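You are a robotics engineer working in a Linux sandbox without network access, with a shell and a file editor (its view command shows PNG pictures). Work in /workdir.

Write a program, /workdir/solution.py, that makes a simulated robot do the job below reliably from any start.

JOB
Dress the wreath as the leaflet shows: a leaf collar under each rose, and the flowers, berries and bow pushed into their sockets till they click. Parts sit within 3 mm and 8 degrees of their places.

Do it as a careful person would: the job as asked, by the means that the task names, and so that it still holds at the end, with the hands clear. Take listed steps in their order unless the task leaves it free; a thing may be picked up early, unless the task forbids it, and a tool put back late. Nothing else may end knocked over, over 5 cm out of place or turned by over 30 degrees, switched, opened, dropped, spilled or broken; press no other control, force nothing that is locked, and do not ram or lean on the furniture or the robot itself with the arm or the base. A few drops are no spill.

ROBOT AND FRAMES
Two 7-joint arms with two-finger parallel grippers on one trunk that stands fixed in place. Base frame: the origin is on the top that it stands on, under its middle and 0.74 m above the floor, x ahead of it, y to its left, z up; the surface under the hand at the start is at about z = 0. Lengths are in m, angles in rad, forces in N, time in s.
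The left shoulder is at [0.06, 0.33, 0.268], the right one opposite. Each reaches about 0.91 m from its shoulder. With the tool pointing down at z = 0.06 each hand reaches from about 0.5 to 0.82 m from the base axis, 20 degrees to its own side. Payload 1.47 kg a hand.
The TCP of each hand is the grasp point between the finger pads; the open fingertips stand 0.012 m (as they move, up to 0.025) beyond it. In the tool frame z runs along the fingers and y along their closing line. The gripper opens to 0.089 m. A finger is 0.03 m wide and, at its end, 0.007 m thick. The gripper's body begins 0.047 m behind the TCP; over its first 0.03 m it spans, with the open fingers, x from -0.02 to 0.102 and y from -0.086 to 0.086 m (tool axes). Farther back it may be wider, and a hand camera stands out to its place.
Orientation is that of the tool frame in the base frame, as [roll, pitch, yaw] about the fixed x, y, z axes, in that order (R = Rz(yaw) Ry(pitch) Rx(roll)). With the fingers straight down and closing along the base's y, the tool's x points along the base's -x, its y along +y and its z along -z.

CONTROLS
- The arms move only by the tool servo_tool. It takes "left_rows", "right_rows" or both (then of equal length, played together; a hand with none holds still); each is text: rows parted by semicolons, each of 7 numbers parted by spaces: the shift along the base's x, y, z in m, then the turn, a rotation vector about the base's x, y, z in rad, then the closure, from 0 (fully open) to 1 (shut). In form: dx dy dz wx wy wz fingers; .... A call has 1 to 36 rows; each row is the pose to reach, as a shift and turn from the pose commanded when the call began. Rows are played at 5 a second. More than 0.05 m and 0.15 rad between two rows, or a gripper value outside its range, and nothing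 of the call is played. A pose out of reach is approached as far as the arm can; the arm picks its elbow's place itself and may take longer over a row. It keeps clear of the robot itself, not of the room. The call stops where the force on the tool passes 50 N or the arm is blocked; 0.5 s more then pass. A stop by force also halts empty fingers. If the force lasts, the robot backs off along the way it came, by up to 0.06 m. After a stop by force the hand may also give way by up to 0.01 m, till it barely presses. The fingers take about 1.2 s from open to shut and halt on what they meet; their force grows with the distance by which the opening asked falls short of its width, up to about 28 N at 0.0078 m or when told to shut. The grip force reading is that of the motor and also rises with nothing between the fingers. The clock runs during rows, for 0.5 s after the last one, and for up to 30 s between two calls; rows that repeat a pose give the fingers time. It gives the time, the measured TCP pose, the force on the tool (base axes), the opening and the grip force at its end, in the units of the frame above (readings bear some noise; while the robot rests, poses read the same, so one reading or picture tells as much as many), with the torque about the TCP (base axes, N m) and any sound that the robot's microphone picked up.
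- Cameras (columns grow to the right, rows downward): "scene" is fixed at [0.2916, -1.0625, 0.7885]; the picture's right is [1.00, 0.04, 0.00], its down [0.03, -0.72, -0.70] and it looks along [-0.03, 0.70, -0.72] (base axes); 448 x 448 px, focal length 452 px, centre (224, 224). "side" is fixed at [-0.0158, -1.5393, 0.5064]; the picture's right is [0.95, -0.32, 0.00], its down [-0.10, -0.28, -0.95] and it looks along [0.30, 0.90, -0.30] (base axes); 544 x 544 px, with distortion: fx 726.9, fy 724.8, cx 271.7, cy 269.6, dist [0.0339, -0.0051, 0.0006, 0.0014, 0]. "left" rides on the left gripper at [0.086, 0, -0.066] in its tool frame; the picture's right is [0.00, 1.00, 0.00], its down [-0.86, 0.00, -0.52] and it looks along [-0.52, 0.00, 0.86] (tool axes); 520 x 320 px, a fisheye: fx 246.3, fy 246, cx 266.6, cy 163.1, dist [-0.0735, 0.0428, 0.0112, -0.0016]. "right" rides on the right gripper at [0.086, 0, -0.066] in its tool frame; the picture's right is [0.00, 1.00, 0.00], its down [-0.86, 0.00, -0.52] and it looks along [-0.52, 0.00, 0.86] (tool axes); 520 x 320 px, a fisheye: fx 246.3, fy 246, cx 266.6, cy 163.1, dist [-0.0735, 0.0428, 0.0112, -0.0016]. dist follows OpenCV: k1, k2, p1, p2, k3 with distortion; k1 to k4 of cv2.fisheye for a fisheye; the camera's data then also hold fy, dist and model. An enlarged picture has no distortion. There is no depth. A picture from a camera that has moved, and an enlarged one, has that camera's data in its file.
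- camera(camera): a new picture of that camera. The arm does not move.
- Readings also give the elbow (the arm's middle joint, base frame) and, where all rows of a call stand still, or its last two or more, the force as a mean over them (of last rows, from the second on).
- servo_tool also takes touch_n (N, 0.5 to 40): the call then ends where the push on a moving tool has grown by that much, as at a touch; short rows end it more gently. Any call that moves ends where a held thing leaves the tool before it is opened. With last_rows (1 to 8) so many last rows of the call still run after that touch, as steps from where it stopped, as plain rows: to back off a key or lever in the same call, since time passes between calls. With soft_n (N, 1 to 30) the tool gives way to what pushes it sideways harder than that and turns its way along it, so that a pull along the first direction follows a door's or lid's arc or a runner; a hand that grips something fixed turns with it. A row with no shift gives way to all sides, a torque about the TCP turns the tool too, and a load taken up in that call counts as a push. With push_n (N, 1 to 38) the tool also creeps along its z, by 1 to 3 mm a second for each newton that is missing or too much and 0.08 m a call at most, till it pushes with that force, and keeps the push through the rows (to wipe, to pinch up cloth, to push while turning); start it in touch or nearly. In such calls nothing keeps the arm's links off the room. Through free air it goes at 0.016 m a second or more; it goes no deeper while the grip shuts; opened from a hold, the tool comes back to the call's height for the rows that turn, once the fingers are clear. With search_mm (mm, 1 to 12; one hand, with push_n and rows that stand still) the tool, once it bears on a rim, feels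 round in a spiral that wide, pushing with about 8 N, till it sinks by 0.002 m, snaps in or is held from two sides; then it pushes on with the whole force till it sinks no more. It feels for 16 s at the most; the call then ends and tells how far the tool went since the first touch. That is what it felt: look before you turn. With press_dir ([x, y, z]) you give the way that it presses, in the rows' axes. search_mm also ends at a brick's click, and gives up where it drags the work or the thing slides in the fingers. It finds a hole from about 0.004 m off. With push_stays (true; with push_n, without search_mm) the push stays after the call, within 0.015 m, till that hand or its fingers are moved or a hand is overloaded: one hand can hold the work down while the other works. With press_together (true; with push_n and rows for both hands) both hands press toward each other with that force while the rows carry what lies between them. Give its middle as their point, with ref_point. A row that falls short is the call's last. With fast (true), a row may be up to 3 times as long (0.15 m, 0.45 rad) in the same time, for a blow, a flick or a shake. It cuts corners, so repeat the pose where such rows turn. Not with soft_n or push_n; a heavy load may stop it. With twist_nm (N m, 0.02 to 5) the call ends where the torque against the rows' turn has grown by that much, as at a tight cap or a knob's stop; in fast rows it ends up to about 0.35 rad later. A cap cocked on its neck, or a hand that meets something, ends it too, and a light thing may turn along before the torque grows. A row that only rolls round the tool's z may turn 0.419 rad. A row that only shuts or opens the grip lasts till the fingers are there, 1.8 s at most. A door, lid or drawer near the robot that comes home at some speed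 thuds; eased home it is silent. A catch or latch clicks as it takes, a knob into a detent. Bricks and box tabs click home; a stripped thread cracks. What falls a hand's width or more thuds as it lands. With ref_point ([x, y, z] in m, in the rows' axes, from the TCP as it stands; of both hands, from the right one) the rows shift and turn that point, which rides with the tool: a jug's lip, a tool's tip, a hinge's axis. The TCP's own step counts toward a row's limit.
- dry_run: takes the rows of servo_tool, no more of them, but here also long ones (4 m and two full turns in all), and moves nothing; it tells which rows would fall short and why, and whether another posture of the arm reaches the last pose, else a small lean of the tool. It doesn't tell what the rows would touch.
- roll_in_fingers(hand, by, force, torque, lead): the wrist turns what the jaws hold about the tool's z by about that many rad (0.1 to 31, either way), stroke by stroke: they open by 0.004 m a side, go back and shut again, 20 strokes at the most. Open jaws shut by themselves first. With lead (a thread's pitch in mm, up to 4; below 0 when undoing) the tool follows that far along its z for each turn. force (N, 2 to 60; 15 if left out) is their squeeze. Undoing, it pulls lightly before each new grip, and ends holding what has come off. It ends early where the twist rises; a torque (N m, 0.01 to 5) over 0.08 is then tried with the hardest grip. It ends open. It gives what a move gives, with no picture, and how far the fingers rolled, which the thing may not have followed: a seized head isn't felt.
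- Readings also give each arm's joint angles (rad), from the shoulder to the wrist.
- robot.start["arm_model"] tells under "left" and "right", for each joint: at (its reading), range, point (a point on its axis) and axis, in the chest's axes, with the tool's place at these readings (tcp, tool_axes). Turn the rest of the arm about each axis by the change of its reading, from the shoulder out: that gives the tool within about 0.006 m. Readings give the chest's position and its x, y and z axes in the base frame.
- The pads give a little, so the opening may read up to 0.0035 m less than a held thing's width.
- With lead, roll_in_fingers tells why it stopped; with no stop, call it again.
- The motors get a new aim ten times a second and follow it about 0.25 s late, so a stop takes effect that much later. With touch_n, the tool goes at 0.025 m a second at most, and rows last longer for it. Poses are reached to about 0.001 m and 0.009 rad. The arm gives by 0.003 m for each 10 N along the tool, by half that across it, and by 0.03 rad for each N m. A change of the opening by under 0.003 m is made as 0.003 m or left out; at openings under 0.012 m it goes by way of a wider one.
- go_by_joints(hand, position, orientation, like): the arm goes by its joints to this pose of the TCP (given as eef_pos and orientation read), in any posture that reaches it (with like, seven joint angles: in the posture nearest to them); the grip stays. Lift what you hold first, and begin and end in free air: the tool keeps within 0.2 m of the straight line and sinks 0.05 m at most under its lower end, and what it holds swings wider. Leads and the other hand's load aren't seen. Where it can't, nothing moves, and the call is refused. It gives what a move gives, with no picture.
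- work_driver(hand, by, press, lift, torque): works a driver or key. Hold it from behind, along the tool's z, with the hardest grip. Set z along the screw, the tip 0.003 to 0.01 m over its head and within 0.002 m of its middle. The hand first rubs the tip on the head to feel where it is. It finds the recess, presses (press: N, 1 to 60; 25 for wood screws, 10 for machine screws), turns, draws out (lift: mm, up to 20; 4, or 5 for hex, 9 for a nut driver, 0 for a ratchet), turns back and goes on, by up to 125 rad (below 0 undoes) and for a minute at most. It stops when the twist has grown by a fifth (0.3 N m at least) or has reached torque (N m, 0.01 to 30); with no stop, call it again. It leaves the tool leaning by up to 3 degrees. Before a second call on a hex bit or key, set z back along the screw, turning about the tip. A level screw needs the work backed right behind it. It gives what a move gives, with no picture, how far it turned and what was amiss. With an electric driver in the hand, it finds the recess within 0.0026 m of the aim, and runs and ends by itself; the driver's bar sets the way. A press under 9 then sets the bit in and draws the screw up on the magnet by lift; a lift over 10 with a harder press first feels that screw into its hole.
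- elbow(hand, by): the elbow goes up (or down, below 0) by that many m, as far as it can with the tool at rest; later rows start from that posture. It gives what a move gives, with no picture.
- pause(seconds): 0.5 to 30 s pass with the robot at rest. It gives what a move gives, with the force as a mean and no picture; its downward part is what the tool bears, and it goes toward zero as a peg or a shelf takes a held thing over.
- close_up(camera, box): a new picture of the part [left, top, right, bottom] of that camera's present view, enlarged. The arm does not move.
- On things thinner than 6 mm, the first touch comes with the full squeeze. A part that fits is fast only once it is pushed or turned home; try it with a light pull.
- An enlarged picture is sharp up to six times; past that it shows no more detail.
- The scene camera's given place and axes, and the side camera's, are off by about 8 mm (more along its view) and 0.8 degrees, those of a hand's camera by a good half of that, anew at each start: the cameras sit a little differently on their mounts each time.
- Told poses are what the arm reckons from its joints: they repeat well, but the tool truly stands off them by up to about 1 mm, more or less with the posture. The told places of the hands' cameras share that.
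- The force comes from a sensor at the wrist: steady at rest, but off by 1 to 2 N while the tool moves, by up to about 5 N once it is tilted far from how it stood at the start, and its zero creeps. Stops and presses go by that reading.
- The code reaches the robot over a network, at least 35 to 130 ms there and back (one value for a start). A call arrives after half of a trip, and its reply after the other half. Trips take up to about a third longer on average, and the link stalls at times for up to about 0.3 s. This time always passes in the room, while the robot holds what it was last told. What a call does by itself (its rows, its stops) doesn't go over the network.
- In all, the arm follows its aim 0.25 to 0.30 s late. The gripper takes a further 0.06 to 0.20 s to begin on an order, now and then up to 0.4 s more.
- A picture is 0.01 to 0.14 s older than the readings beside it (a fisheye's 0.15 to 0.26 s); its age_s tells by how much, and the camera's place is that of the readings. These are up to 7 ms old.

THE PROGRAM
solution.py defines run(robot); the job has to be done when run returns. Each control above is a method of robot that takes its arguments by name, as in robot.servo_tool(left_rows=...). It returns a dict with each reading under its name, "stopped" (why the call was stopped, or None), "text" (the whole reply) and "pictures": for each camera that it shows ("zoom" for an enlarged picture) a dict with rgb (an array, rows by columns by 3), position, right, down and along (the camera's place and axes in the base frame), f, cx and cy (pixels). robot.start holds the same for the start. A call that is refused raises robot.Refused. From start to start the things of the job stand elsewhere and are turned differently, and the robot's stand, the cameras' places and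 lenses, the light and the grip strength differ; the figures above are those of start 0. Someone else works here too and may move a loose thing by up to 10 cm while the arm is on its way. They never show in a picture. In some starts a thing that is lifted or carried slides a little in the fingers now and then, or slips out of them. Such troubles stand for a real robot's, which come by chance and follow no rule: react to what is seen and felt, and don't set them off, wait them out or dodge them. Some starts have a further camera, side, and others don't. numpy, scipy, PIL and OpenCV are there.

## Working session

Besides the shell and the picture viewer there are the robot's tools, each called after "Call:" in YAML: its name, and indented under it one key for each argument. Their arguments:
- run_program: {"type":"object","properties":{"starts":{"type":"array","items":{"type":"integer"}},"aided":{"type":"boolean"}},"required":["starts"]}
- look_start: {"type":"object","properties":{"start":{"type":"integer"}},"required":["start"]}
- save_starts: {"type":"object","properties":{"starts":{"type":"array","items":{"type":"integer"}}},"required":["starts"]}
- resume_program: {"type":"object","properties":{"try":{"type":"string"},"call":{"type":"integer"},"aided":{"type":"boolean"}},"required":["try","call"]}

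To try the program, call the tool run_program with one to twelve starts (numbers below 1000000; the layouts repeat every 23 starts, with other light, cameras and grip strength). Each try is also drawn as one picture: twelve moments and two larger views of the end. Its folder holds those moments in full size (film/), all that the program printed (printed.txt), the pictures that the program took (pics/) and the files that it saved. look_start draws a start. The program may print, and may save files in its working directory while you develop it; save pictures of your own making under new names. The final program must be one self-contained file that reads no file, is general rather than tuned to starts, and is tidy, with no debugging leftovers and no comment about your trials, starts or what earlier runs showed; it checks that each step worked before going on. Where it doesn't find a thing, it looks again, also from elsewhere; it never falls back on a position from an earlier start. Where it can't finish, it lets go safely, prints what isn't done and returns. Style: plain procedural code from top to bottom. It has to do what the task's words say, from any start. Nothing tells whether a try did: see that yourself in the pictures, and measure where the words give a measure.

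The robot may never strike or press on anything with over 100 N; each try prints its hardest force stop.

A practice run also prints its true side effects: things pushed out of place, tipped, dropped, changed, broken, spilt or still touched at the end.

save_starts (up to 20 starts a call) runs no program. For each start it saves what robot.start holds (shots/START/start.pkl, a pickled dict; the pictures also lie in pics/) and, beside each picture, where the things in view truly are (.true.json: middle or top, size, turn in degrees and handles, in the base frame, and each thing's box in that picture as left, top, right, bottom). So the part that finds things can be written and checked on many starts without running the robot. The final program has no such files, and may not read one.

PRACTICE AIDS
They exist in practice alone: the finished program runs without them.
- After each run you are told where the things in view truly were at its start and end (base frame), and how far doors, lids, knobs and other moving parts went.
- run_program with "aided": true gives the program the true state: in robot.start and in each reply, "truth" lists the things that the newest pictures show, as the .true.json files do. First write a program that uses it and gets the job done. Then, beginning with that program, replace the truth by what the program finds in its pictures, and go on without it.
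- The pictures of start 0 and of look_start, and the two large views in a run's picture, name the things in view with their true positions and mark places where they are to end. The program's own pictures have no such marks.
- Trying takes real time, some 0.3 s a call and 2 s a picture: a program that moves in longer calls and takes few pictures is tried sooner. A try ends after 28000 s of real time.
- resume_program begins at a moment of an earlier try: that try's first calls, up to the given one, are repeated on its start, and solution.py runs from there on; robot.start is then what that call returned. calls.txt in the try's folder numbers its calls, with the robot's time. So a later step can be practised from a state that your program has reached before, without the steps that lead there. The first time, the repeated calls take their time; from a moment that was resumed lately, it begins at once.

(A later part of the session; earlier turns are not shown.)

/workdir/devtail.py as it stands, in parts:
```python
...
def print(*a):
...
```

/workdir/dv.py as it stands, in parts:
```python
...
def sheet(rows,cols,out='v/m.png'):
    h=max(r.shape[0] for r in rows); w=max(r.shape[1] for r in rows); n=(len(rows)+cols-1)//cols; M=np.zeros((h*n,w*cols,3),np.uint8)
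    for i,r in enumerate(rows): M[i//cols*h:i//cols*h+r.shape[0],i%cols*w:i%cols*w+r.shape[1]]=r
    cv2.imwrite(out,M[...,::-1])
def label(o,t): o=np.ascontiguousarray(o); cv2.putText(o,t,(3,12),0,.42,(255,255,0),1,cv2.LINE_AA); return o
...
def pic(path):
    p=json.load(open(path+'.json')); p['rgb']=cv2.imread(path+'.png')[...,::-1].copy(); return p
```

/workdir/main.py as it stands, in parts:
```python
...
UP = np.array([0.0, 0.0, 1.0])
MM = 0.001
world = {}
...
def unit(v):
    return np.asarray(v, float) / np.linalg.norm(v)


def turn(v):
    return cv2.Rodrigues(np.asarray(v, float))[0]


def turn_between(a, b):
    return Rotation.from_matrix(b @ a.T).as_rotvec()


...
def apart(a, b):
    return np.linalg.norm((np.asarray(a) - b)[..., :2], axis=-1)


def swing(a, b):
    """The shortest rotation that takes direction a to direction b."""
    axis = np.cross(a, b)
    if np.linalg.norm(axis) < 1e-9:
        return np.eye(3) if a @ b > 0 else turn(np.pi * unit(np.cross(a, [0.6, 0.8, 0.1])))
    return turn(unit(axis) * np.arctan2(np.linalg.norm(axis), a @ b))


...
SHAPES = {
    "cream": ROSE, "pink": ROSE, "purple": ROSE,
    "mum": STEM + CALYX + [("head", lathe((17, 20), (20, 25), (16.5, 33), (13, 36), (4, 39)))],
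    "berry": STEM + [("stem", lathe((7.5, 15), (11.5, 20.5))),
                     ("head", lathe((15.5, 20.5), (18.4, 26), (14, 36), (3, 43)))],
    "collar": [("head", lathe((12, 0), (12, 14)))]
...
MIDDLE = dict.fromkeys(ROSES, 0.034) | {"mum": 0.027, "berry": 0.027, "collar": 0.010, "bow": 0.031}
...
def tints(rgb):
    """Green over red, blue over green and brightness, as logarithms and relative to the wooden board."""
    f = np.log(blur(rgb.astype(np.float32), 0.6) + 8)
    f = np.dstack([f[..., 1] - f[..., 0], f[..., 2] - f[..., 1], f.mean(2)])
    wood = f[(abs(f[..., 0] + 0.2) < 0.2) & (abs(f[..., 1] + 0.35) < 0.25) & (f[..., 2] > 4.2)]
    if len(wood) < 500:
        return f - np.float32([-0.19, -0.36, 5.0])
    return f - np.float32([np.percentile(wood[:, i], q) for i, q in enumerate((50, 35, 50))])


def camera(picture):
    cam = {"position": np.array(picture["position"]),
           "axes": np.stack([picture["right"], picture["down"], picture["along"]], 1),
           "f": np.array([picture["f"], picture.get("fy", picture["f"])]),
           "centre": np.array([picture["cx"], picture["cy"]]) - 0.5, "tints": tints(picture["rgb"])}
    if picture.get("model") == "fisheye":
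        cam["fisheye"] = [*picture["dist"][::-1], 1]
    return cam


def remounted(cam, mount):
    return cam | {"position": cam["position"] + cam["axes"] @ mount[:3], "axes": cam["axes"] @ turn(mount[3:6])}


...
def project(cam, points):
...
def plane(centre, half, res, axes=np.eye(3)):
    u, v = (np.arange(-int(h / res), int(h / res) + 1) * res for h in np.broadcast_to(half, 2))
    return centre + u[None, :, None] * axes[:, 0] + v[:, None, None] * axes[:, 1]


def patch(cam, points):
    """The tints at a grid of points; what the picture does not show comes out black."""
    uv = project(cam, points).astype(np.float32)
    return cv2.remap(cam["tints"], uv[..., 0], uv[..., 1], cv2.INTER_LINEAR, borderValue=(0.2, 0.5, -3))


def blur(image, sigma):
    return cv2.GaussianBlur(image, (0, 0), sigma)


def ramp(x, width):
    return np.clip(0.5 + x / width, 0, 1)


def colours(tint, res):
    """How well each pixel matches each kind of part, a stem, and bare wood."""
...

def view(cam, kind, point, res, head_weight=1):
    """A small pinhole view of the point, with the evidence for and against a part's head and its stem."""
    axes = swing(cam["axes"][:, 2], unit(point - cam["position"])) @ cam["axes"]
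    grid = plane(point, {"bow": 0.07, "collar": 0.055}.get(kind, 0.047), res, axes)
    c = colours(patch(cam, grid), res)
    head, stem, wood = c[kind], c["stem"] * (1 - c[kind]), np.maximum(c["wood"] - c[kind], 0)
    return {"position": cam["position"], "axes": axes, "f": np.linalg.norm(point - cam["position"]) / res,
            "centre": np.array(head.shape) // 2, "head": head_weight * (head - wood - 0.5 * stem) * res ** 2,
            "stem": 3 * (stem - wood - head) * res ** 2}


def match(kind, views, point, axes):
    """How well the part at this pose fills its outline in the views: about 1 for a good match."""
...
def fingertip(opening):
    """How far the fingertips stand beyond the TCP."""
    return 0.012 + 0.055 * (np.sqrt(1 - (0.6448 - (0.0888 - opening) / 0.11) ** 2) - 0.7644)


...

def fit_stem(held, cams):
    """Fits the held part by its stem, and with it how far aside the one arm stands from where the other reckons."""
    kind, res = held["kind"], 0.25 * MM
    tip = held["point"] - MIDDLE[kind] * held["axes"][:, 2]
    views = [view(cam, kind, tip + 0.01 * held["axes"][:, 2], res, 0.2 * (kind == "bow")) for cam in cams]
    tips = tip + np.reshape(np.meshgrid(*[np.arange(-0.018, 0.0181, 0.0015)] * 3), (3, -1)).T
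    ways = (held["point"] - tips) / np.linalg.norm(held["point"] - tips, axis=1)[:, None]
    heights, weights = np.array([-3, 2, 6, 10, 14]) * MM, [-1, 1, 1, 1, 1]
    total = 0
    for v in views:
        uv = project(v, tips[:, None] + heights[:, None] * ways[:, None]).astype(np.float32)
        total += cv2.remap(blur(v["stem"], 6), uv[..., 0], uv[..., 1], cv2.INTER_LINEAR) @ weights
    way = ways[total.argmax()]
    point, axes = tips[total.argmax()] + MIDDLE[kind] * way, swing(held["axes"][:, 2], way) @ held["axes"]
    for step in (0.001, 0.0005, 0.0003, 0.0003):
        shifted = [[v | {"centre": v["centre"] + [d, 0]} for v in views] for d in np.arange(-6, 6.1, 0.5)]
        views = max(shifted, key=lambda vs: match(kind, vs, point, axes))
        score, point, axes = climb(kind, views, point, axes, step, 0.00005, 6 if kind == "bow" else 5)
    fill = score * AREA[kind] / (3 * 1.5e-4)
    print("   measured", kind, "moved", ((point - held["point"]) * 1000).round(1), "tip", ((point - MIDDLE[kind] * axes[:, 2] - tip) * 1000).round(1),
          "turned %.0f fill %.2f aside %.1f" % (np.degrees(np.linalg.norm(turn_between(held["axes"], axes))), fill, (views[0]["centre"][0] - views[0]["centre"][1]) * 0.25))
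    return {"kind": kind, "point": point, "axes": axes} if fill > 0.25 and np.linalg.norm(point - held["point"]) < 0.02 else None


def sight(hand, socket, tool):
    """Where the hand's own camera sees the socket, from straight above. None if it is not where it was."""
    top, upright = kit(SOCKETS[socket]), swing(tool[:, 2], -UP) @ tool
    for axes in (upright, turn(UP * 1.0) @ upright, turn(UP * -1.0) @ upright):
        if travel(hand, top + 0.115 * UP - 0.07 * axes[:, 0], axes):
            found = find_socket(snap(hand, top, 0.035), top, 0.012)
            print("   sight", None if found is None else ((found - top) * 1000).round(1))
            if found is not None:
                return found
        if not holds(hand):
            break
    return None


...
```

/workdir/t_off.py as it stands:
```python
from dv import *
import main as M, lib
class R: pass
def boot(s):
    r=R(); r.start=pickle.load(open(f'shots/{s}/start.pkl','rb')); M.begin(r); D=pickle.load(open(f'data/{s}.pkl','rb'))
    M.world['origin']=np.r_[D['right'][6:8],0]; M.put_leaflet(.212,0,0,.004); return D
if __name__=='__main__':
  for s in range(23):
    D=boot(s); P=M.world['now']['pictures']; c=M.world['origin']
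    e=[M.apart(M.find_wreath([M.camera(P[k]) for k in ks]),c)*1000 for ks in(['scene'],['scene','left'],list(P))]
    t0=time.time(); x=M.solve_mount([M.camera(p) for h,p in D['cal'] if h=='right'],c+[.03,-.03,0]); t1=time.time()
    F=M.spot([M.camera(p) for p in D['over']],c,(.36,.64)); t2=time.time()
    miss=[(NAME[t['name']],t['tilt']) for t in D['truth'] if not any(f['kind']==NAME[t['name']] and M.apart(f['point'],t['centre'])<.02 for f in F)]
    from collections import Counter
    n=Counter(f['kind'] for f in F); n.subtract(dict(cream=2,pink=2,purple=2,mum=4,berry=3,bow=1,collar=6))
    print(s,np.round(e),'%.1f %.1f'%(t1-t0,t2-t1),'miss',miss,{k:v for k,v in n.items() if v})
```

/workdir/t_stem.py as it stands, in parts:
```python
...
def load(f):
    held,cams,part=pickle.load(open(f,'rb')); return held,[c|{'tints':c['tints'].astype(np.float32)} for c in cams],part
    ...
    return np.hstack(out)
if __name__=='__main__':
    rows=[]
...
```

```bash
cd /workdir
cat > t_fs2.py <<'E'
from t_stem import *
from main import *
from scipy.optimize import minimize

def side_view(cam, width):
    """A view of the fingers' ends, set right by their outline: how dark each pixel is, and which show the fingers."""
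    res, tip, edge = 0.25 * MM, fingertip(width), 32
    axes = swing(cam["axes"][:, 2], unit(tip * UP - cam["position"])) @ cam["axes"]
    tint = patch(cam, plane(tip * UP, 0.055, res, axes))
    v = {"position": cam["position"], "axes": axes, "f": np.linalg.norm(tip * UP - cam["position"]) / res,
         "centre": np.array(tint.shape[:2]) // 2}
    fingers = np.zeros((2, *tint.shape[:2]), np.float32)
    for mask, side in zip(fingers, (1, -1)):
        for thick, short in ((0.007, 0), (0.013, 0.0105)):
            box = [(x, side * (width / 2 + y), tip - z) for x in (0.0155, -0.0155) for y in (0, thick) for z in (short, 0.04)]
            cv2.fillConvexPoly(mask, cv2.convexHull(np.rint(project(v, box) * 16).astype(np.int32)), 1, shift=4)
    near = project(v, [(0, 0, tip)])[0]
    rows = abs(np.arange(len(tint)) - near[1])[:, None] < 0.022 / res
    template = ((blur(fingers.max(0), 2) - blur(fingers.max(0), 8)) * rows)[edge:-edge, edge:-edge]
    black = ramp(-tint[..., 2] - 1.3, 0.8)
    _, top, _, corner = cv2.minMaxLoc(cv2.matchTemplate(black, template, cv2.TM_CCORR))
    by = np.subtract(corner, edge)
    front = fingers[[side * cam["position"][1] > -0.1 for side in (1, -1)]].max(0)
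    hidden = cv2.dilate(np.roll(front, by[::-1], (0, 1)), np.ones((7, 7)))
    return v | {"centre": v["centre"] + by, "tints": tint, "hidden": hidden, "by": by * res, "top": top / np.maximum(template, 0).sum()}

W={'bow':.0132,'mum':.0396,'berry':.0388}
if __name__=='__main__':
  for s in (0,1,2,3,15):
    fs=sorted(glob.glob(f'runs/020_start{s}/stem_*.pkl'),key=lambda f:int(f.split('_')[-1][:-4]))
    for f in fs[::max(1,len(fs)//7)]:
        held,cams,part=load(f); V=[side_view(c,W.get(held['kind'],.0484)) for c in cams]
        print(s,f.split('_')[-1],held['kind'],*[(v['by']*1000,round(v['top'],2)) for v in V])
E
python t_fs2.py | sed 's/array//g; s/np.float32//g'
```

```text
0 322.pkl cream (([-3.5 ,  0.25]), (0.89)) (([-2.25,  0.75]), (0.62)) (([-3.5 ,  0.25]), (0.89))
0 453.pkl cream (([-3.25,  0.25]), (0.88)) (([-3. ,  0.5]), (0.56)) (([-3.5,  0. ]), (0.88))
0 582.pkl cream (([-3.25, -0.25]), (0.89)) (([-3.25,  0.25]), (0.9)) (([-2.5,  0.5]), (0.44))
0 800.pkl purple (([-3.25,  0.5 ]), (0.9)) (([-4.25,  0.75]), (0.55)) (([-3.25,  0.5 ]), (0.89))
0 949.pkl purple (([-3.5,  0.5]), (0.94)) (([-2.75,  0.75]), (0.61)) (([-3.25,  0.25]), (0.95))
0 1052.pkl pink (([-3.5 ,  0.25]), (0.92)) (([-4.5 ,  0.75]), (0.61)) (([-3.75,  0.25]), (0.86))
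0 1200.pkl purple (([-3.25,  0.  ]), (0.94)) (([-3.  ,  0.75]), (0.62)) (([-3.25,  0.5 ]), (0.94))
0 1319.pkl purple (([-2.75,  0.5 ]), (0.94)) (([-2.25,  0.5 ]), (0.59)) (([-3.  ,  0.25]), (0.93))
0 1429.pkl cream (([-3.,  0.]), (0.89)) (([-2.  ,  0.75]), (0.58)) (([-3.,  0.]), (0.89))
1 408.pkl cream (([-3.5, -8. ]), (0.45)) (([-1.5,  0. ]), (0.48)) (([-2.5, -8. ]), (0.46))
1 653.pkl pink (([-1.75, -8.  ]), (0.48)) (([-1.25,  0.25]), (0.55)) (([-3.25, -8.  ]), (0.4))
1 867.pkl cream (([ 0.25, -0.25]), (0.94)) (([1.  , 0.25]), (0.61)) (([0.25, 0.25]), (0.95))
1 1039.pkl cream (([0.5 , 0.25]), (0.95)) (([-1.  ,  0.75]), (0.63)) (([0., 0.]), (0.95))
1 1263.pkl purple (([-1.  , -0.25]), (0.86)) (([-0.5 ,  0.75]), (0.63)) (([-0.75, -0.25]), (0.87))
1 1537.pkl cream (([-1.  ,  0.75]), (0.85)) (([0.25, 0.5 ]), (0.59)) (([-0.25,  0.  ]), (0.88))
1 1776.pkl mum (([-0.75, -0.25]), (0.88)) (([-0.5,  0.5]), (0.69)) (([-0.75,  0.  ]), (0.9))
1 1991.pkl bow (([-0.5 ,  0.25]), (0.7)) (([-0.75,  6.75]), (0.63)) (([-0.5 , -6.25]), (0.74))
3 293.pkl cream (([ 0.5 , -0.75]), (0.93)) (([ 1.25, -0.5 ]), (0.58)) (([ 0.25, -0.25]), (0.92))
3 588.pkl purple (([ 0.25, -0.25]), (0.89)) (([1., 0.]), (0.62)) (([0.25, 0.  ]), (0.89))
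3 945.pkl bow (([ 0.  , -6.75]), (0.71)) (([0.25, 6.75]), (0.64)) (([ 0.5, -0.5]), (0.7))
3 1187.pkl bow (([ 0.5, -6.5]), (0.73)) (([-0.5 ,  7.25]), (0.63)) (([ 0.25, -0.5 ]), (0.71))
3 1455.pkl bow (([ 0.5, -1. ]), (0.72)) (([0. , 5.5]), (0.64)) (([ 0.75, -0.75]), (0.7))
3 1752.pkl berry (([-0.25, -0.5 ]), (0.81)) (([0., 0.]), (0.55)) (([-0.25, -1.  ]), (0.82))
3 1977.pkl berry (([-0.5 , -0.75]), (0.88)) (([-0.25, -0.25]), (0.6)) (([ 0.25, -0.75]), (0.92))
3 2176.pkl berry (([ 0.5, -1. ]), (0.93)) (([0., 0.]), (0.59)) (([ 1.  , -0.75]), (0.93))
15 334.pkl cream (([-0.5, -2. ]), (0.9)) (([-1. , -1.5]), (0.61)) (([-1.5, -2. ]), (0.9))
15 620.pkl purple (([-1.75, -2.  ]), (0.89)) (([-0.75, -1.25]), (0.6)) (([-2., -2.]), (0.9))
15 844.pkl purple (([-2.  , -1.75]), (0.89)) (([-0.75, -1.  ]), (0.62)) (([-1.75, -1.75]), (0.9))
15 1049.pkl purple (([-1.25, -1.75]), (0.9)) (([-0.75, -1.25]), (0.6)) (([-1.75, -1.5 ]), (0.9))
15 1253.pkl purple (([-1.75, -1.75]), (0.9)) (([-1. , -1.5]), (0.59)) (([-1.75, -1.75]), (0.9))
15 1460.pkl purple (([-2.5, -2. ]), (0.88)) (([-3.  , -1.25]), (0.55)) (([-1.75, -1.75]), (0.89))
15 1662.pkl purple (([-2. , -1.5]), (0.89)) (([-0.75, -1.5 ]), (0.6)) (([-2. , -1.5]), (0.9))
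15 1863.pkl purple (([-2. , -1.5]), (0.9)) (([-0.75, -1.5 ]), (0.61)) (([-1.75, -1.5 ]), (0.9))
```

```bash
cd /workdir && python - <<'E'
s=open('main.py').read()
a=s.index('def fit_stem(held, cams):'); b=s.index('def sight(hand')
new='''def finger_mask(v, width, sides):
    """Where a view in the tool's frame shows the ends of the fingers on these sides."""
    mask = np.zeros(v["tints"].shape[:2], np.float32)
    for side, (thick, short) in itertools.product(sides, ((0.007, 0), (0.013, 0.0105))):
        box = list(itertools.product((0.0155, -0.0155), side * (width / 2 + np.array([0, thick])),
                                     fingertip(width) - np.array([short, 0.05])))
        cv2.fillConvexPoly(mask, cv2.convexHull(np.rint(project(v, box) * 16).astype(np.int32)), 1, shift=4)
    return mask


def stem_views(cams, kind, width):
    """Views of a held part. The arms reckon a little differently, so the views are set right by the fingers."""
    res, edge, views, agreement = 0.25 * MM, 32, [], 0
    for cam in cams:
        v = view(cam, kind, fingertip(width) * UP, res)
        a, b, light = cv2.split(v["tints"])
        black = ramp(-light - 1.3, 0.8) * ramp(0.3 - abs(a - 0.05), 0.1)
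        mask = finger_mask(v, width, (1, -1))
        ends = abs(np.arange(len(mask)) - v["centre"][1])[:, None] < 0.022 / res
        template = ((blur(mask, 2) - blur(mask, 8)) * ends)[edge:-edge, edge:-edge]
        agreement += cv2.matchTemplate(black, template, cv2.TM_CCORR) * abs(unit(cam["position"])[1])
        views.append(v | {"dark": 2 * ramp(-light - 0.6, 0.8) * ramp(a + 0.1, 0.2) - 1})
    for v in views:
        v["centre"] = v["centre"] + cv2.minMaxLoc(agreement)[3] - edge
        front = finger_mask(v, width, [side for side in (1, -1) if side * v["position"][1] > -0.1])
        v["dark"] = blur(v["dark"] * (1 - cv2.dilate(front, np.ones((5, 5)))), 0.0006 / res)
    return views


def stem_contrast(v, tips, ways):
    """For each guess at the stem, how much darker it is than what lies beside it and beyond its tip."""
    along, aside, weights = np.transpose(
        [(h, side * r, w) for h in range(2, 14, 2) for side in (1, -1) for r, w in ((1.5, 1), (3.5, -1))]
        + [(1, 0, 4), (-1, 0, -4)])
    across = np.cross(ways, tips - v["position"])
    across /= np.linalg.norm(across, axis=1)[:, None]
    points = tips[:, None] + MM * (along[:, None] * ways[:, None] + aside[:, None] * across[:, None])
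    uv = project(v, points).astype(np.float32)
    return cv2.remap(v["dark"], uv[..., 0], uv[..., 1], cv2.INTER_LINEAR) @ weights / abs(weights).sum()


def fit_stem(held, cams, width):
    """The held part's pose in the hand, from its stem. None if the pictures do not show the stem plainly."""
    kind, views = held["kind"], stem_views(cams, held["kind"], width)

    def best_of(tips, tops):
        ways = (tops - tips) / np.linalg.norm(tops - tips, axis=1)[:, None]
        strain = (tips + MIDDLE[kind] * ways - held["point"]) / [0.03, 0.015, 0.05]
        i = np.argmax(sum(stem_contrast(v, tips, ways) for v in views) - (strain ** 2).sum(1))
        return tips[i], ways[i]

    cube = np.array(list(itertools.product(np.arange(-0.018, 0.0181, 0.0015), repeat=3)))
    tip, way = best_of(held["point"] - MIDDLE[kind] * held["axes"][:, 2] + cube, held["point"])
    moves = np.array(list(itertools.product((0, 1, -1), repeat=6)))
    for step in np.repeat([0.001, 0.0005, 0.0002, 0.0001], 4):
        tip, way = best_of(tip + step * moves[:, :3], tip + 0.012 * way + step * moves[:, 3:])
    contrasts = [stem_contrast(v, tip[None], way[None])[0] for v in views]
    point, axes = tip + MIDDLE[kind] * way, swing(held["axes"][:, 2], way) @ held["axes"]
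    if kind == "bow":
        axes = max((axes @ turn(UP * a) for a in np.arange(-0.3, 0.3, 0.01)), key=lambda r: match(kind, views, point, r))
    print("   measured", kind, "moved", ((point - held["point"]) * 1000).round(1), "turned", np.degrees(turn_between(held["axes"], axes)).round(),
          "contrast", np.round(contrasts, 2), "aside", (views[0]["centre"] - np.array(views[0]["dark"].shape) // 2) * 0.25)
    return {"kind": kind, "point": point, "axes": axes} if min(contrasts) > 0.2 and np.mean(contrasts) > 0.4 else None


'''
s=s[:a]+new+s[b:]
s=s.replace('''def view(cam, kind, point, res, head_weight=1):''','def view(cam, kind, point, res):')
s=s.replace('''    grid = plane(point, {"bow": 0.07, "collar": 0.055}.get(kind, 0.047), res, axes)
    c = colours(patch(cam, grid), res)
''','''    tint = patch(cam, plane(point, {"bow": 0.07, "collar": 0.055}.get(kind, 0.047), res, axes))
    c = colours(tint, res)
''')
s=s.replace('''"head": head_weight * (head - wood - 0.5 * stem) * res ** 2,''','''"tints": tint, "head": (head - wood - 0.5 * stem) * res ** 2,''')
open('main.py','w').write(s)
E
cat > t_stem.py <<'E'
from dv import *
import main as M, glob, re
W={'bow':.0132,'mum':.0396,'berry':.0388}
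def load(f):
    r=pickle.load(open(f,'rb')); held,cams,part=r[:3]
    return held,[c|{'tints':c['tints'].astype(np.float32)} for c in cams],r[3] if len(r)>3 else W.get(held['kind'],.0484)
def rgb_of(t):
    a,b,l=t[...,0]-.19,t[...,1]-.36,t[...,2]+5.0
    g=l+(a-b)/3; return (255*np.clip((np.exp(np.dstack([g-a,g,g+b]))-8)/255,0,1)**.6).astype(np.uint8)
def show(held,cams,w,n=200):
    kind=held['kind']; out=[]; part=M.fit_stem(held,cams,w)
    for v in M.stem_views(cams,kind,w):
        o=np.ascontiguousarray(rgb_of(v['tints']))
        if part:
            for name,P in M.SHAPES[kind][:None if kind=='bow' else 2]:
                uv=M.project(v,(P-M.MIDDLE[kind]*M.UP)@part['axes'].T+part['point']); cv2.polylines(o,[cv2.convexHull(np.rint(uv*16).astype(np.int32))],True,(0,255,255),1,cv2.LINE_AA,4)
        o[cv2.Canny(np.uint8(M.finger_mask(v,w,(1,-1))*255),50,100)>0]=(255,0,0)
        c=len(o)//2; o=cv2.resize(o[c-240:c+240,c-240:c+240],(n,n),interpolation=cv2.INTER_AREA) if kind=='bow' else o[c-130:c+70,c-100:c+100]
        out.append(o[::-1,::-1])
    return np.hstack(out)
if __name__=='__main__':
    rows=[]
    for f in sys.argv[1:]:
        s,n=f.split(':'); t=time.time(); rows.append(label(show(*load(f'runs/{s}/stem_{n}.pkl')),f))
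    sheet(rows,3)
E
time python t_stem.py 020_start0:{322,404,521,582,1052,1146} 020_start1:{721,1203,1537,1595,1726,1816,2032,1991} 020_start3:{945,1187,1752} 020_start15:406
```

```text
   measured cream moved [0.2 0.4 0.4] turned [-1. -1. -0.] contrast [0.78 0.81 0.77] aside [-3.5   0.25]
   measured cream moved [ 0.8  0.1 -0.8] turned [ 2.  0. -0.] contrast [0.79 0.81 0.81] aside [-3.    0.25]
   measured cream moved [-0.6 -0.8 -0.4] turned [-2. -3. -1.] contrast [0.69 0.73 0.87] aside [-3.5   0.25]
   measured cream moved [-2.1 -1.6  2.1] turned [ 2. -4.  1.] contrast [0.68 0.73 0.87] aside [-3.25  0.25]
   measured pink moved [1.2 0.  0.7] turned [ 1.  3. -1.] contrast [0.72 0.83 0.78] aside [-3.75  0.75]
   measured pink moved [-0.2 -0.7 -0.2] turned [-1. -1. -0.] contrast [0.65 0.66 0.87] aside [-3.75  0.25]
   measured cream moved [-0.3 -1.9 -6. ] turned [  4. -10.   4.] contrast [0.66 0.15 0.25] aside [-2.75 -8.  ]
   measured purple moved [-0.3  0.3  0.4] turned [ 2.  1. -0.] contrast [0.83 0.85 0.85] aside [-0.75  0.25]
   measured cream moved [ 1.6 -0.5 -0.4] turned [ 1.  5. -1.] contrast [0.74 0.78 0.78] aside [-0.5  0.5]
   measured berry moved [0.3 0.5 2.1] turned [2. 1. 0.] contrast [0.72 0.8  0.76] aside [-0.5   0.25]
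   measured mum moved [ 0.  -0.5 -1.3] turned [ 4.  3. -0.] contrast [0.51 0.81 0.5 ] aside [-0.5 -0.5]
   measured mum moved [-0.4 -0.5  0.9] turned [ 2.  2. -0.] contrast [0.67 0.81 0.66] aside [-0.5  0. ]
   measured bow moved [ 0.1 -0.2  0.7] turned [-2. -1. -2.] contrast [0.83 0.62 0.81] aside [-0.5  0. ]
   measured bow moved [-0.2 -0.7  0.6] turned [-3. -0.  2.] contrast [0.79 0.34 0.78] aside [-0.5   0.25]
   measured bow moved [ 0.  -0.  -0.4] turned [ 1. -0. -1.] contrast [0.8  0.36 0.81] aside [ 0.25 -0.5 ]
   measured bow moved [ 0.8 -0.5 -0.1] turned [ 2. -0. -2.] contrast [0.8  0.38 0.77] aside [ 0.5 -0.5]
   measured berry moved [-2.3 -0.6 -0.9] turned [ 0. 35.  0.] contrast [0.13 0.83 0.12] aside [-0.25  0.  ]
   measured cream moved [ 0.1 -0.9 -1.8] turned [-1.  0.  0.] contrast [0.83 0.85 0.84] aside [-2.   -1.75]
real	0m12.639s
user	0m12.113s
sys	0m0.955s
```

View /workdir/v/m.png

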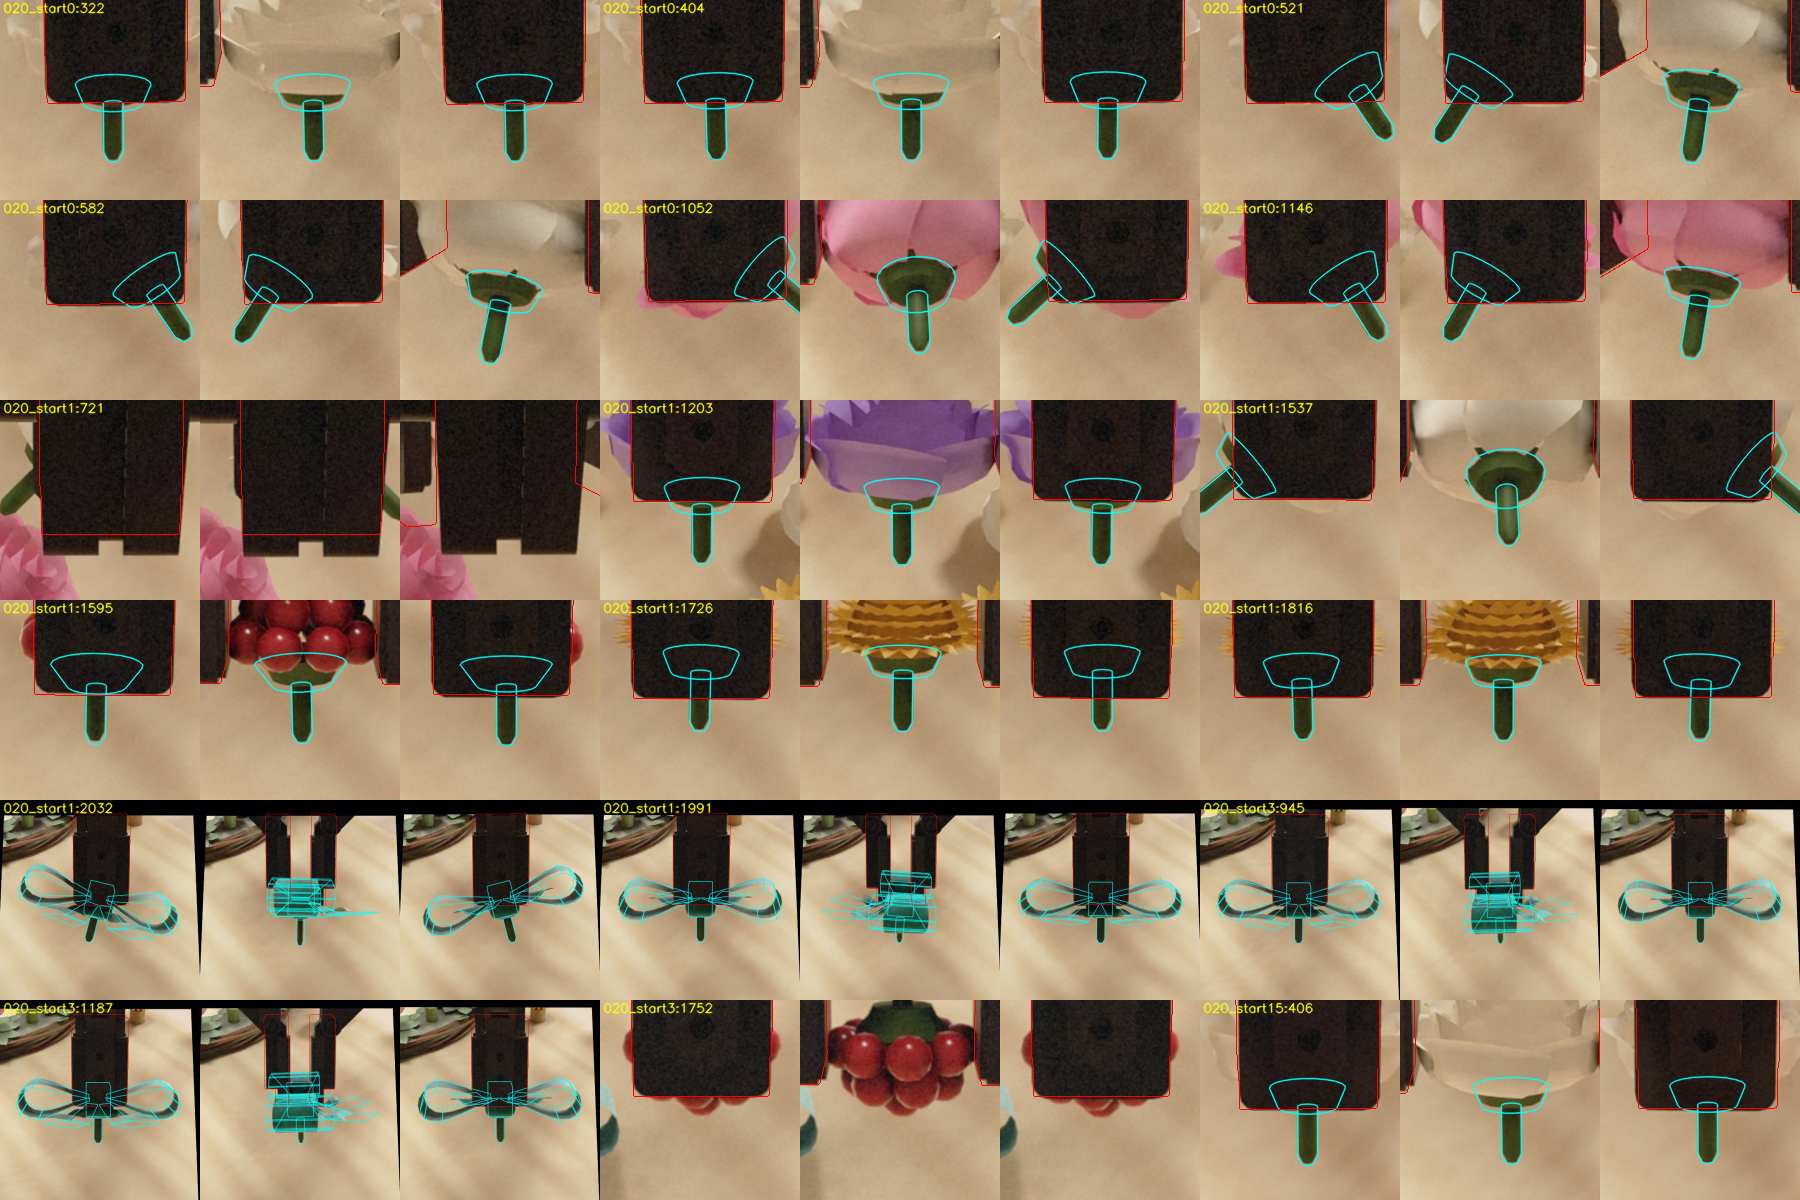

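```bash
cd /workdir && cat > t_ring.py <<'E'
from t_off import *
import os
rows=[]
for s,lo in ((0,600),(1,1500),(3,700),(15,800),(2,600)):
    w=pickle.load(open(sorted(glob.glob(f'runs/020_start{s}/ck_*.pkl'))[0],'rb')); M.world.update(w)
    best=None
    for f in sorted(glob.glob(f'runs/020_start{s}/pics/*_right.json')+glob.glob(f'runs/020_start{s}/pics/*_zoom.json')):
        n=int(os.path.basename(f).split('_')[0])
        if n<lo: continue
        p=json.load(open(f)); d=w['origin']-p['position']; ang=np.arccos(M.unit(d)@p['along'])
        if p['f']<450 and p['position'][2]>.2 and (best is None or ang+M.apart(d,0*d)*3<best[0]): best=(ang+M.apart(d,0*d)*3,f)
    print(best); p=pic(best[1][:-5]); cam=M.remounted(M.camera(p),w['mount']['right'])
    g=M.plane(w['origin']+[0,0,.033],.18,.001); t=M.patch(cam,g); c=M.colours(t,.001)
    uv=M.project(cam,g).astype(np.float32); rgb=cv2.remap(p['rgb'],uv[...,0],uv[...,1],cv2.INTER_LINEAR)
    gr=lambda x:np.dstack([np.uint8(np.clip(x,0,1)*255)]*3)
    rows.append(np.hstack([rgb,gr(t[...,0]*1.2),gr(.5+t[...,1]*1.2),gr(1+t[...,2]/2.5),np.uint8(255*np.dstack([c['cream'],c['collar'],c['bow']]))]))
sheet(rows,1)
E
python t_ring.py
```

```text
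(np.float64(0.7676631999234739), 'runs/020_start0/pics/1528_zoom.json')
(np.float64(1.2049717431434832), 'runs/020_start1/pics/1911_zoom.json')
(np.float64(1.1987147203877262), 'runs/020_start3/pics/1300_zoom.json')
(np.float64(1.4627368083189332), 'runs/020_start15/pics/1707_zoom.json')
(np.float64(1.4596769209063947), 'runs/020_start2/pics/1036_zoom.json')
```

View /workdir/v/m.png

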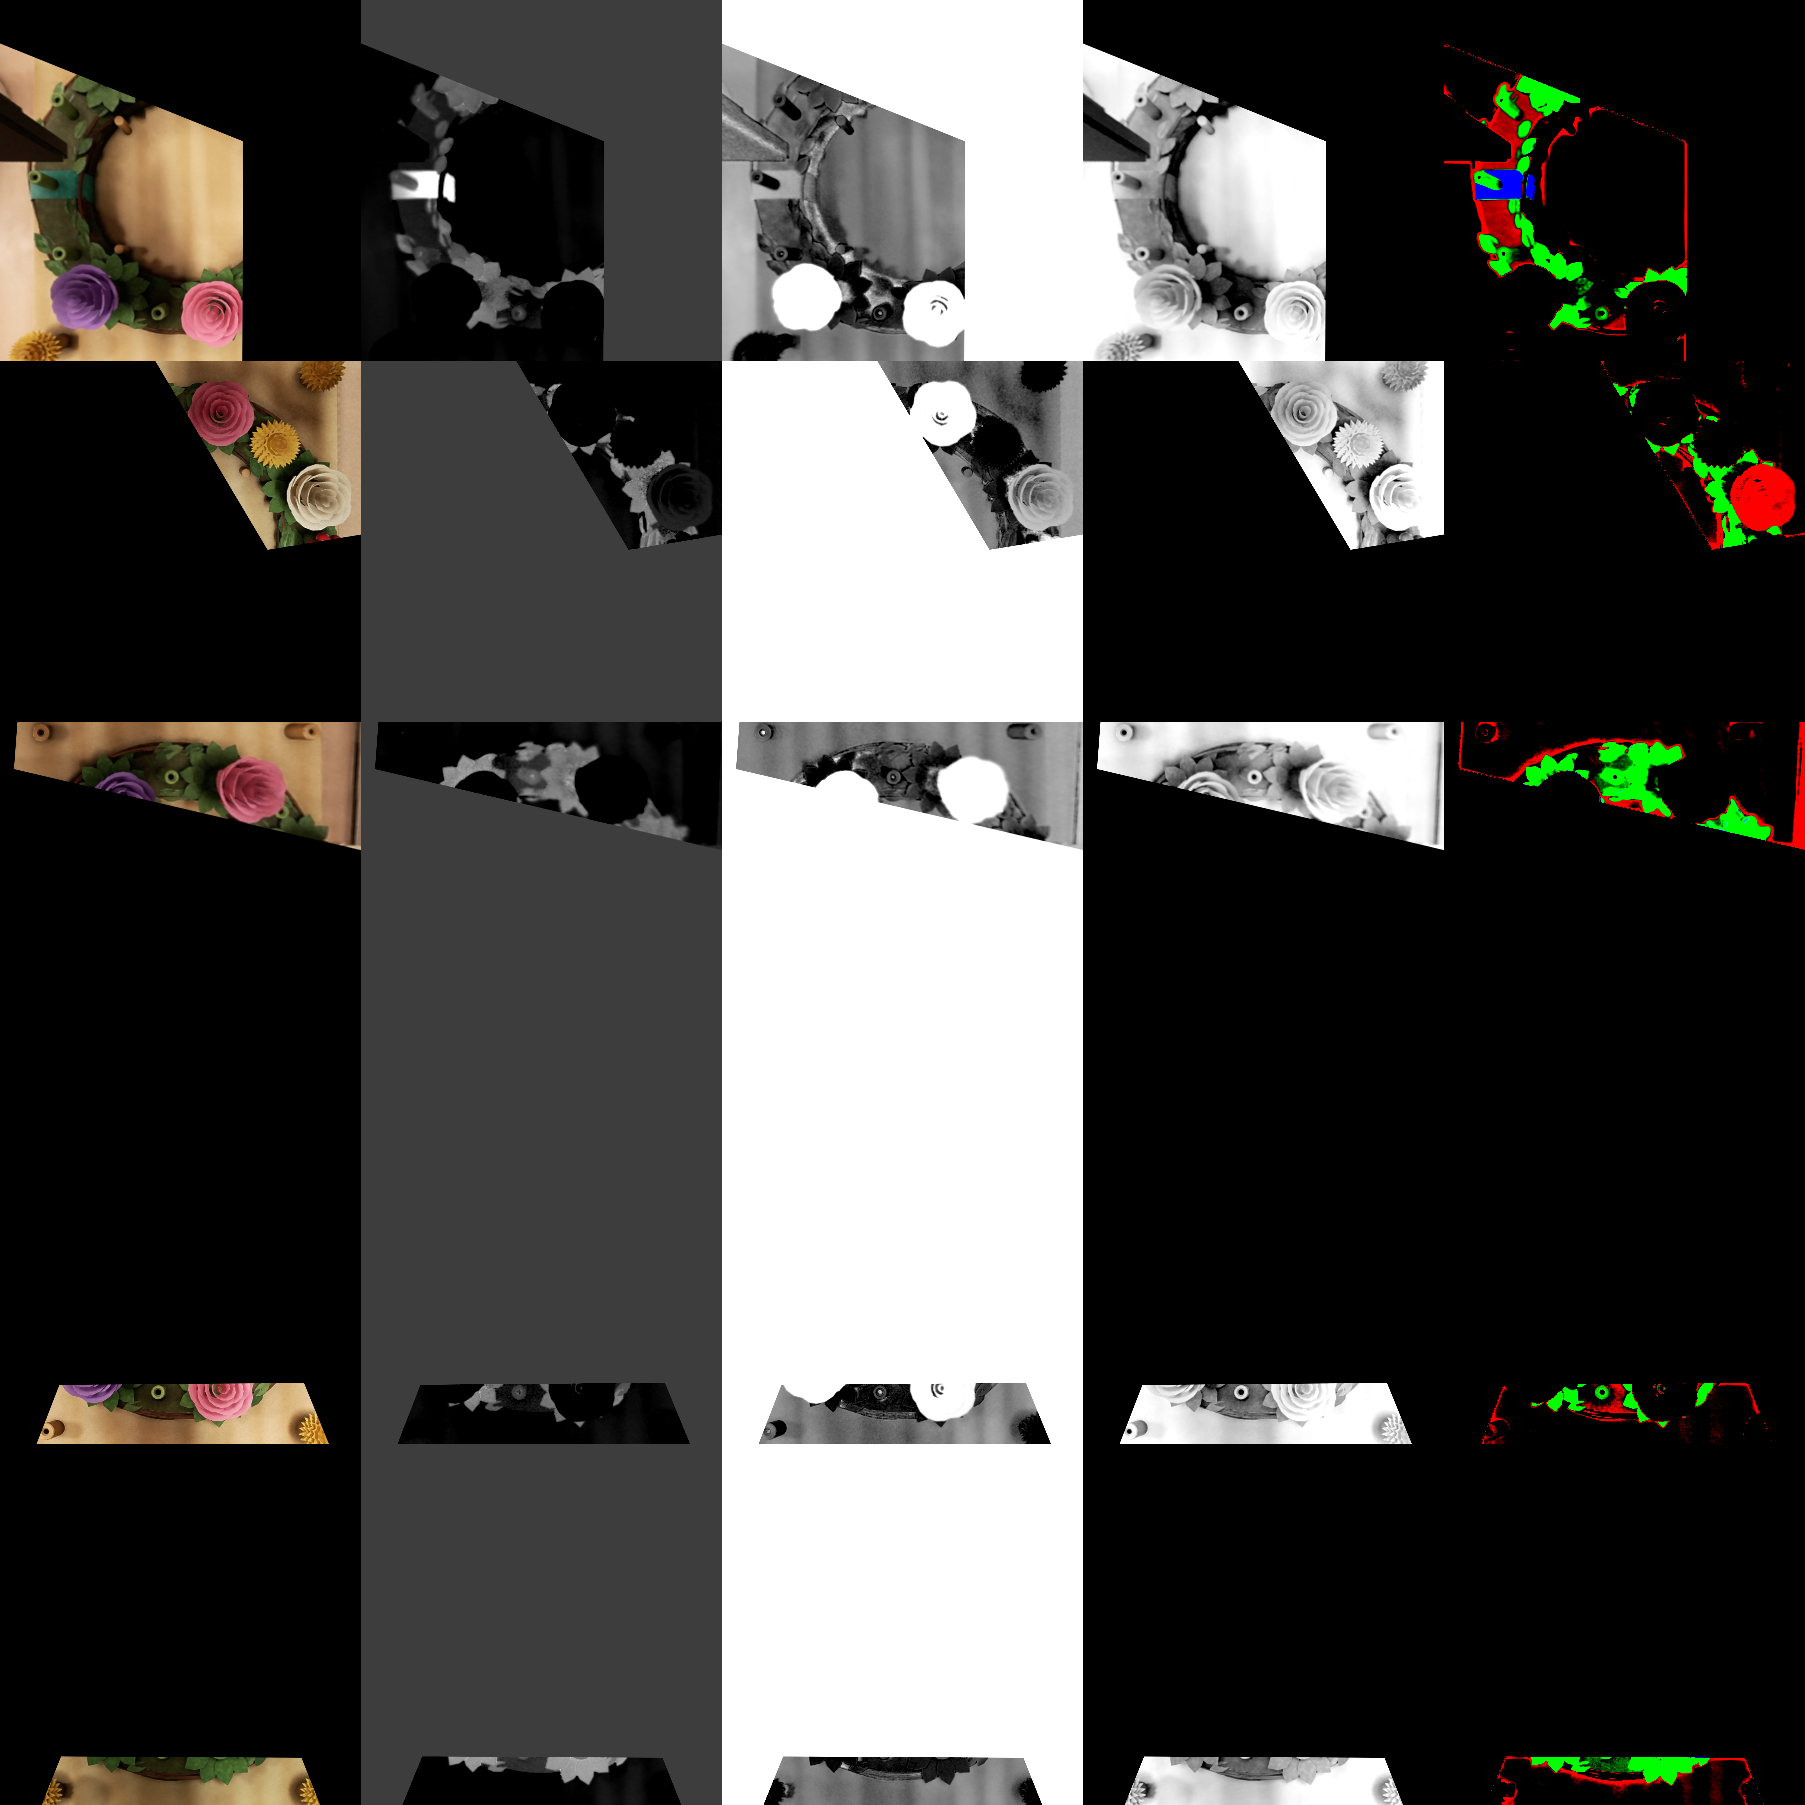

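```bash
cd /workdir && grep -A7 -E "^#[0-9]+ bow" runs/020_start3/out.txt | grep -E "look|grasp|width|laid|lost|short" | sed -E "s/'(mum|berry|cream|pink|purple|collar)[^']*',? ?//g; s/room ([0-9.]+) .*/room \1/; s/  +/ /g" | cut -c1-110 | head -60
```

```text
#752 look right ['bow [ 175.5 -536.5 36.2] 31deg 1.43', ]
#755 grasp lean 25 askew 15 room 12.5
#763 width 0.0132 [-0.6, -0.1, 0.7]
#786 laid down, lean 15, height 0.2
#795 look right ['bow [334.1 19.4 37.9] 23deg 1.55']
#798 grasp lean 23 askew 0 room 15.7
#806 width 0.0132 [0.3, 0.5, 0.8]
#827 laid down, lean 0, height -0.1
#836 look right ['bow [335.9 42.3 37.3] 22deg 1.55', 'bow [335.8 42.2 37.3] 22deg 1.55']
#839 grasp lean 22 askew 0 room 15.4
#847 width 0.0132 [-0.6, -0.3, 0.9]
#868 laid down, lean 0, height 2.8
#877 look right ['bow [339.9 23.4 37.8] 24deg 1.49']
#880 grasp lean 24 askew 0 room 17.7
#888 width 0.0132 [0.2, 0.7, 0.7]
#909 laid down, lean 0, height 0.1
#918 look right ['bow [336.5 43. 37.3] 22deg 1.53', 'bow [336.7 42.9 37.4] 22deg 1.53']
#921 grasp lean 22 askew 0 room 15.4
#929 width 0.0132 [-0.4, -0.3, 0.8]
#950 laid down, lean 0, height -0.9
#959 look right ['bow [322. 19.1 37.8] 22deg 1.53', 'bow [322. 19.1 37.6] 22deg 1.52']
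#962 grasp lean 22 askew 0 room 15.8
#970 width 0.0132 [0.1, 0.3, 1.0]
#991 laid down, lean 0, height 4.4
#1000 look right ['bow [337.8 41.2 37.4] 22deg 1.54', 'bow [337.7 41.1 37.4] 22deg 1.54']
#1003 grasp lean 22 askew 0 room 15.4
#1011 width 0.0135 [-0.1, -0.3, 0.5]
#1032 laid down, lean 0, height -0.3
#1041 look right ['bow [322.6 17.7 38.2] 23deg 1.50', 'bow [322.4 17.8 38.3] 23deg 1.50']
#1044 grasp lean 23 askew 0 room 16.1
#1052 width 0.0132 [-0.1, 0.2, 0.6]
#1073 laid down, lean 0, height 0.2
#1082 look right ['bow [335.6 42.7 37.2] 21deg 1.55', 'bow [335.6 42.8 37.1] 22deg 1.54']
#1085 grasp lean 21 askew 0 room 15.4
#1089 width 0.0132 [-0.4, -0.3, 0.7]
#1110 laid down, lean 0, height -0.9
#1119 look right ['bow [322.5 19.7 37.6] 22deg 1.51', 'bow [322.7 19.6 37.9] 23deg 1.52']
#1122 grasp lean 23 askew 0 room 15.7
#1130 width 0.0135 [0.0, 0.0, 0.6]
#1151 laid down, lean 0, height -0.5
#1160 look right ['bow [335.6 41.9 37.6] 22deg 1.52', 'bow [335.6 42.1 37.9] 22deg 1.53']
#1163 grasp lean 22 askew 0 room 16.0
#1171 width 0.0132 [-0.2, -0.3, 0.7]
#1192 laid down, lean 0, height -0.5
#1201 look right ['bow [321.5 18.9 37.4] 23deg 1.51', 'bow [321.7 19. 37.5] 23deg 1.51']
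#1204 grasp lean 23 askew 0 room 15.2
#1212 width 0.0132 [-0.4, 0.1, 0.6]
#1225 lost the bow
#1233 look right []
#1337 look right ['bow [403.9 151.8 29.7] 45deg 1.31']
#1341 grasp lean 45 askew 0 room 1.6
#1349 width 0.0132 [-1.0, -1.1, 4.3]
#1373 laid down, lean 0, height -1.6
#1382 look right ['bow [238.9 123.2 37.4] 22deg 1.51', 'bow [239. 123. 37.4] 22deg 1.51', ]
#1386 grasp lean 22 askew 0 room 15.6
#1392 width 0.0132 [0.2, -0.4, 1.1]
#1419 laid down, lean 0, height 3.0
#1428 look right ['bow [220.8 101.7 38.3] 22deg 1.50', ]
#1431 grasp lean 22 askew 0 room 7.0
#1439 width 0.0132 [0.2, 0.0, 0.8]
```

```bash
cd /workdir && python - <<'E'
import re
for s in (15,0,3):
    L=open(f'runs/020_start{s}/log.txt').read().split('\n')
    print('==',s)
    for l in L:
        if l.startswith('#'): h=l.split()[:4]
        if '>>>    sight' in l and int(h[0][1:])<760: print(h[0],re.sub(r'\s+',' ',l[6:]),end='; ')
        m=re.search(r'(left|right) pos \[(.*?)\].* F \[(.*?)\]',l)
        if m:
            F=eval(m.group(3))
            if (F[0]**2+F[1]**2)**.5>3 and int(h[0][1:])<760: print('\n   ',h[0],h[2].split('>')[-4:-1],m.group(2),F)
    print()
E
```

```text
== 15
#60  sight [ 0.4 -0.9 0. ]; #130  sight [-1.3 -1.2 0. ]; #162  sight [-0.7 -0.2 0. ]; #223  sight [-0.6 -0.5 0. ]; #255  sight [-0.2 -0.8 0. ]; #287  sight [-1.1 0.5 0. ]; #338  sight [0.6 0. 0. ]; #409  sight [-0.1 0.2 0. ]; #472  sight [-2.6 0.2 0. ]; #522  sight [ 1.1 -0.4 0. ]; #571  sight [-4.1 -0.5 0. ]; #623  sight [-4.5 -0.8 0. ]; 
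== 0
#58  sight [-0.5 -0.2 0. ]; #91  sight [ 0. -0.1 0. ]; 
    #129 ['approach', 'sight', 'travel'] 0.5199, -0.0253, 0.1487 (2.6, -2.2, 1.1)
#154  sight [ 0.5 -0.1 0. ]; #186  sight [-0.2 0.1 0. ]; #219  sight [ 0.3 -0. 0. ]; #268  sight [ 0. -0.2 0. ]; #406  sight [-0.1 -0. 0. ]; #524  sight [-1.8 -0.6 0. ]; #585  sight [-1.9 0.4 0. ]; #712  sight [-1.9 -0.4 0. ]; 
== 3
#61  sight [0.2 0.3 0. ]; #95  sight [0.4 1.1 0. ]; #125  sight [ 0.4 -0.3 0. ]; #167  sight [-0.2 0.1 0. ]; #197  sight [-0.2 -0.4 0. ]; #235  sight [-0.4 0.2 0. ]; #296  sight [0.9 1.4 0. ]; #351  sight [-0.5 0.7 0. ]; #401  sight [1.5 1.1 0. ]; #453  sight [-2.9 1.2 0. ]; #502  sight [-2.6 -1.2 0. ]; #734  sight [ 0.9 -1.2 0. ]; 
```

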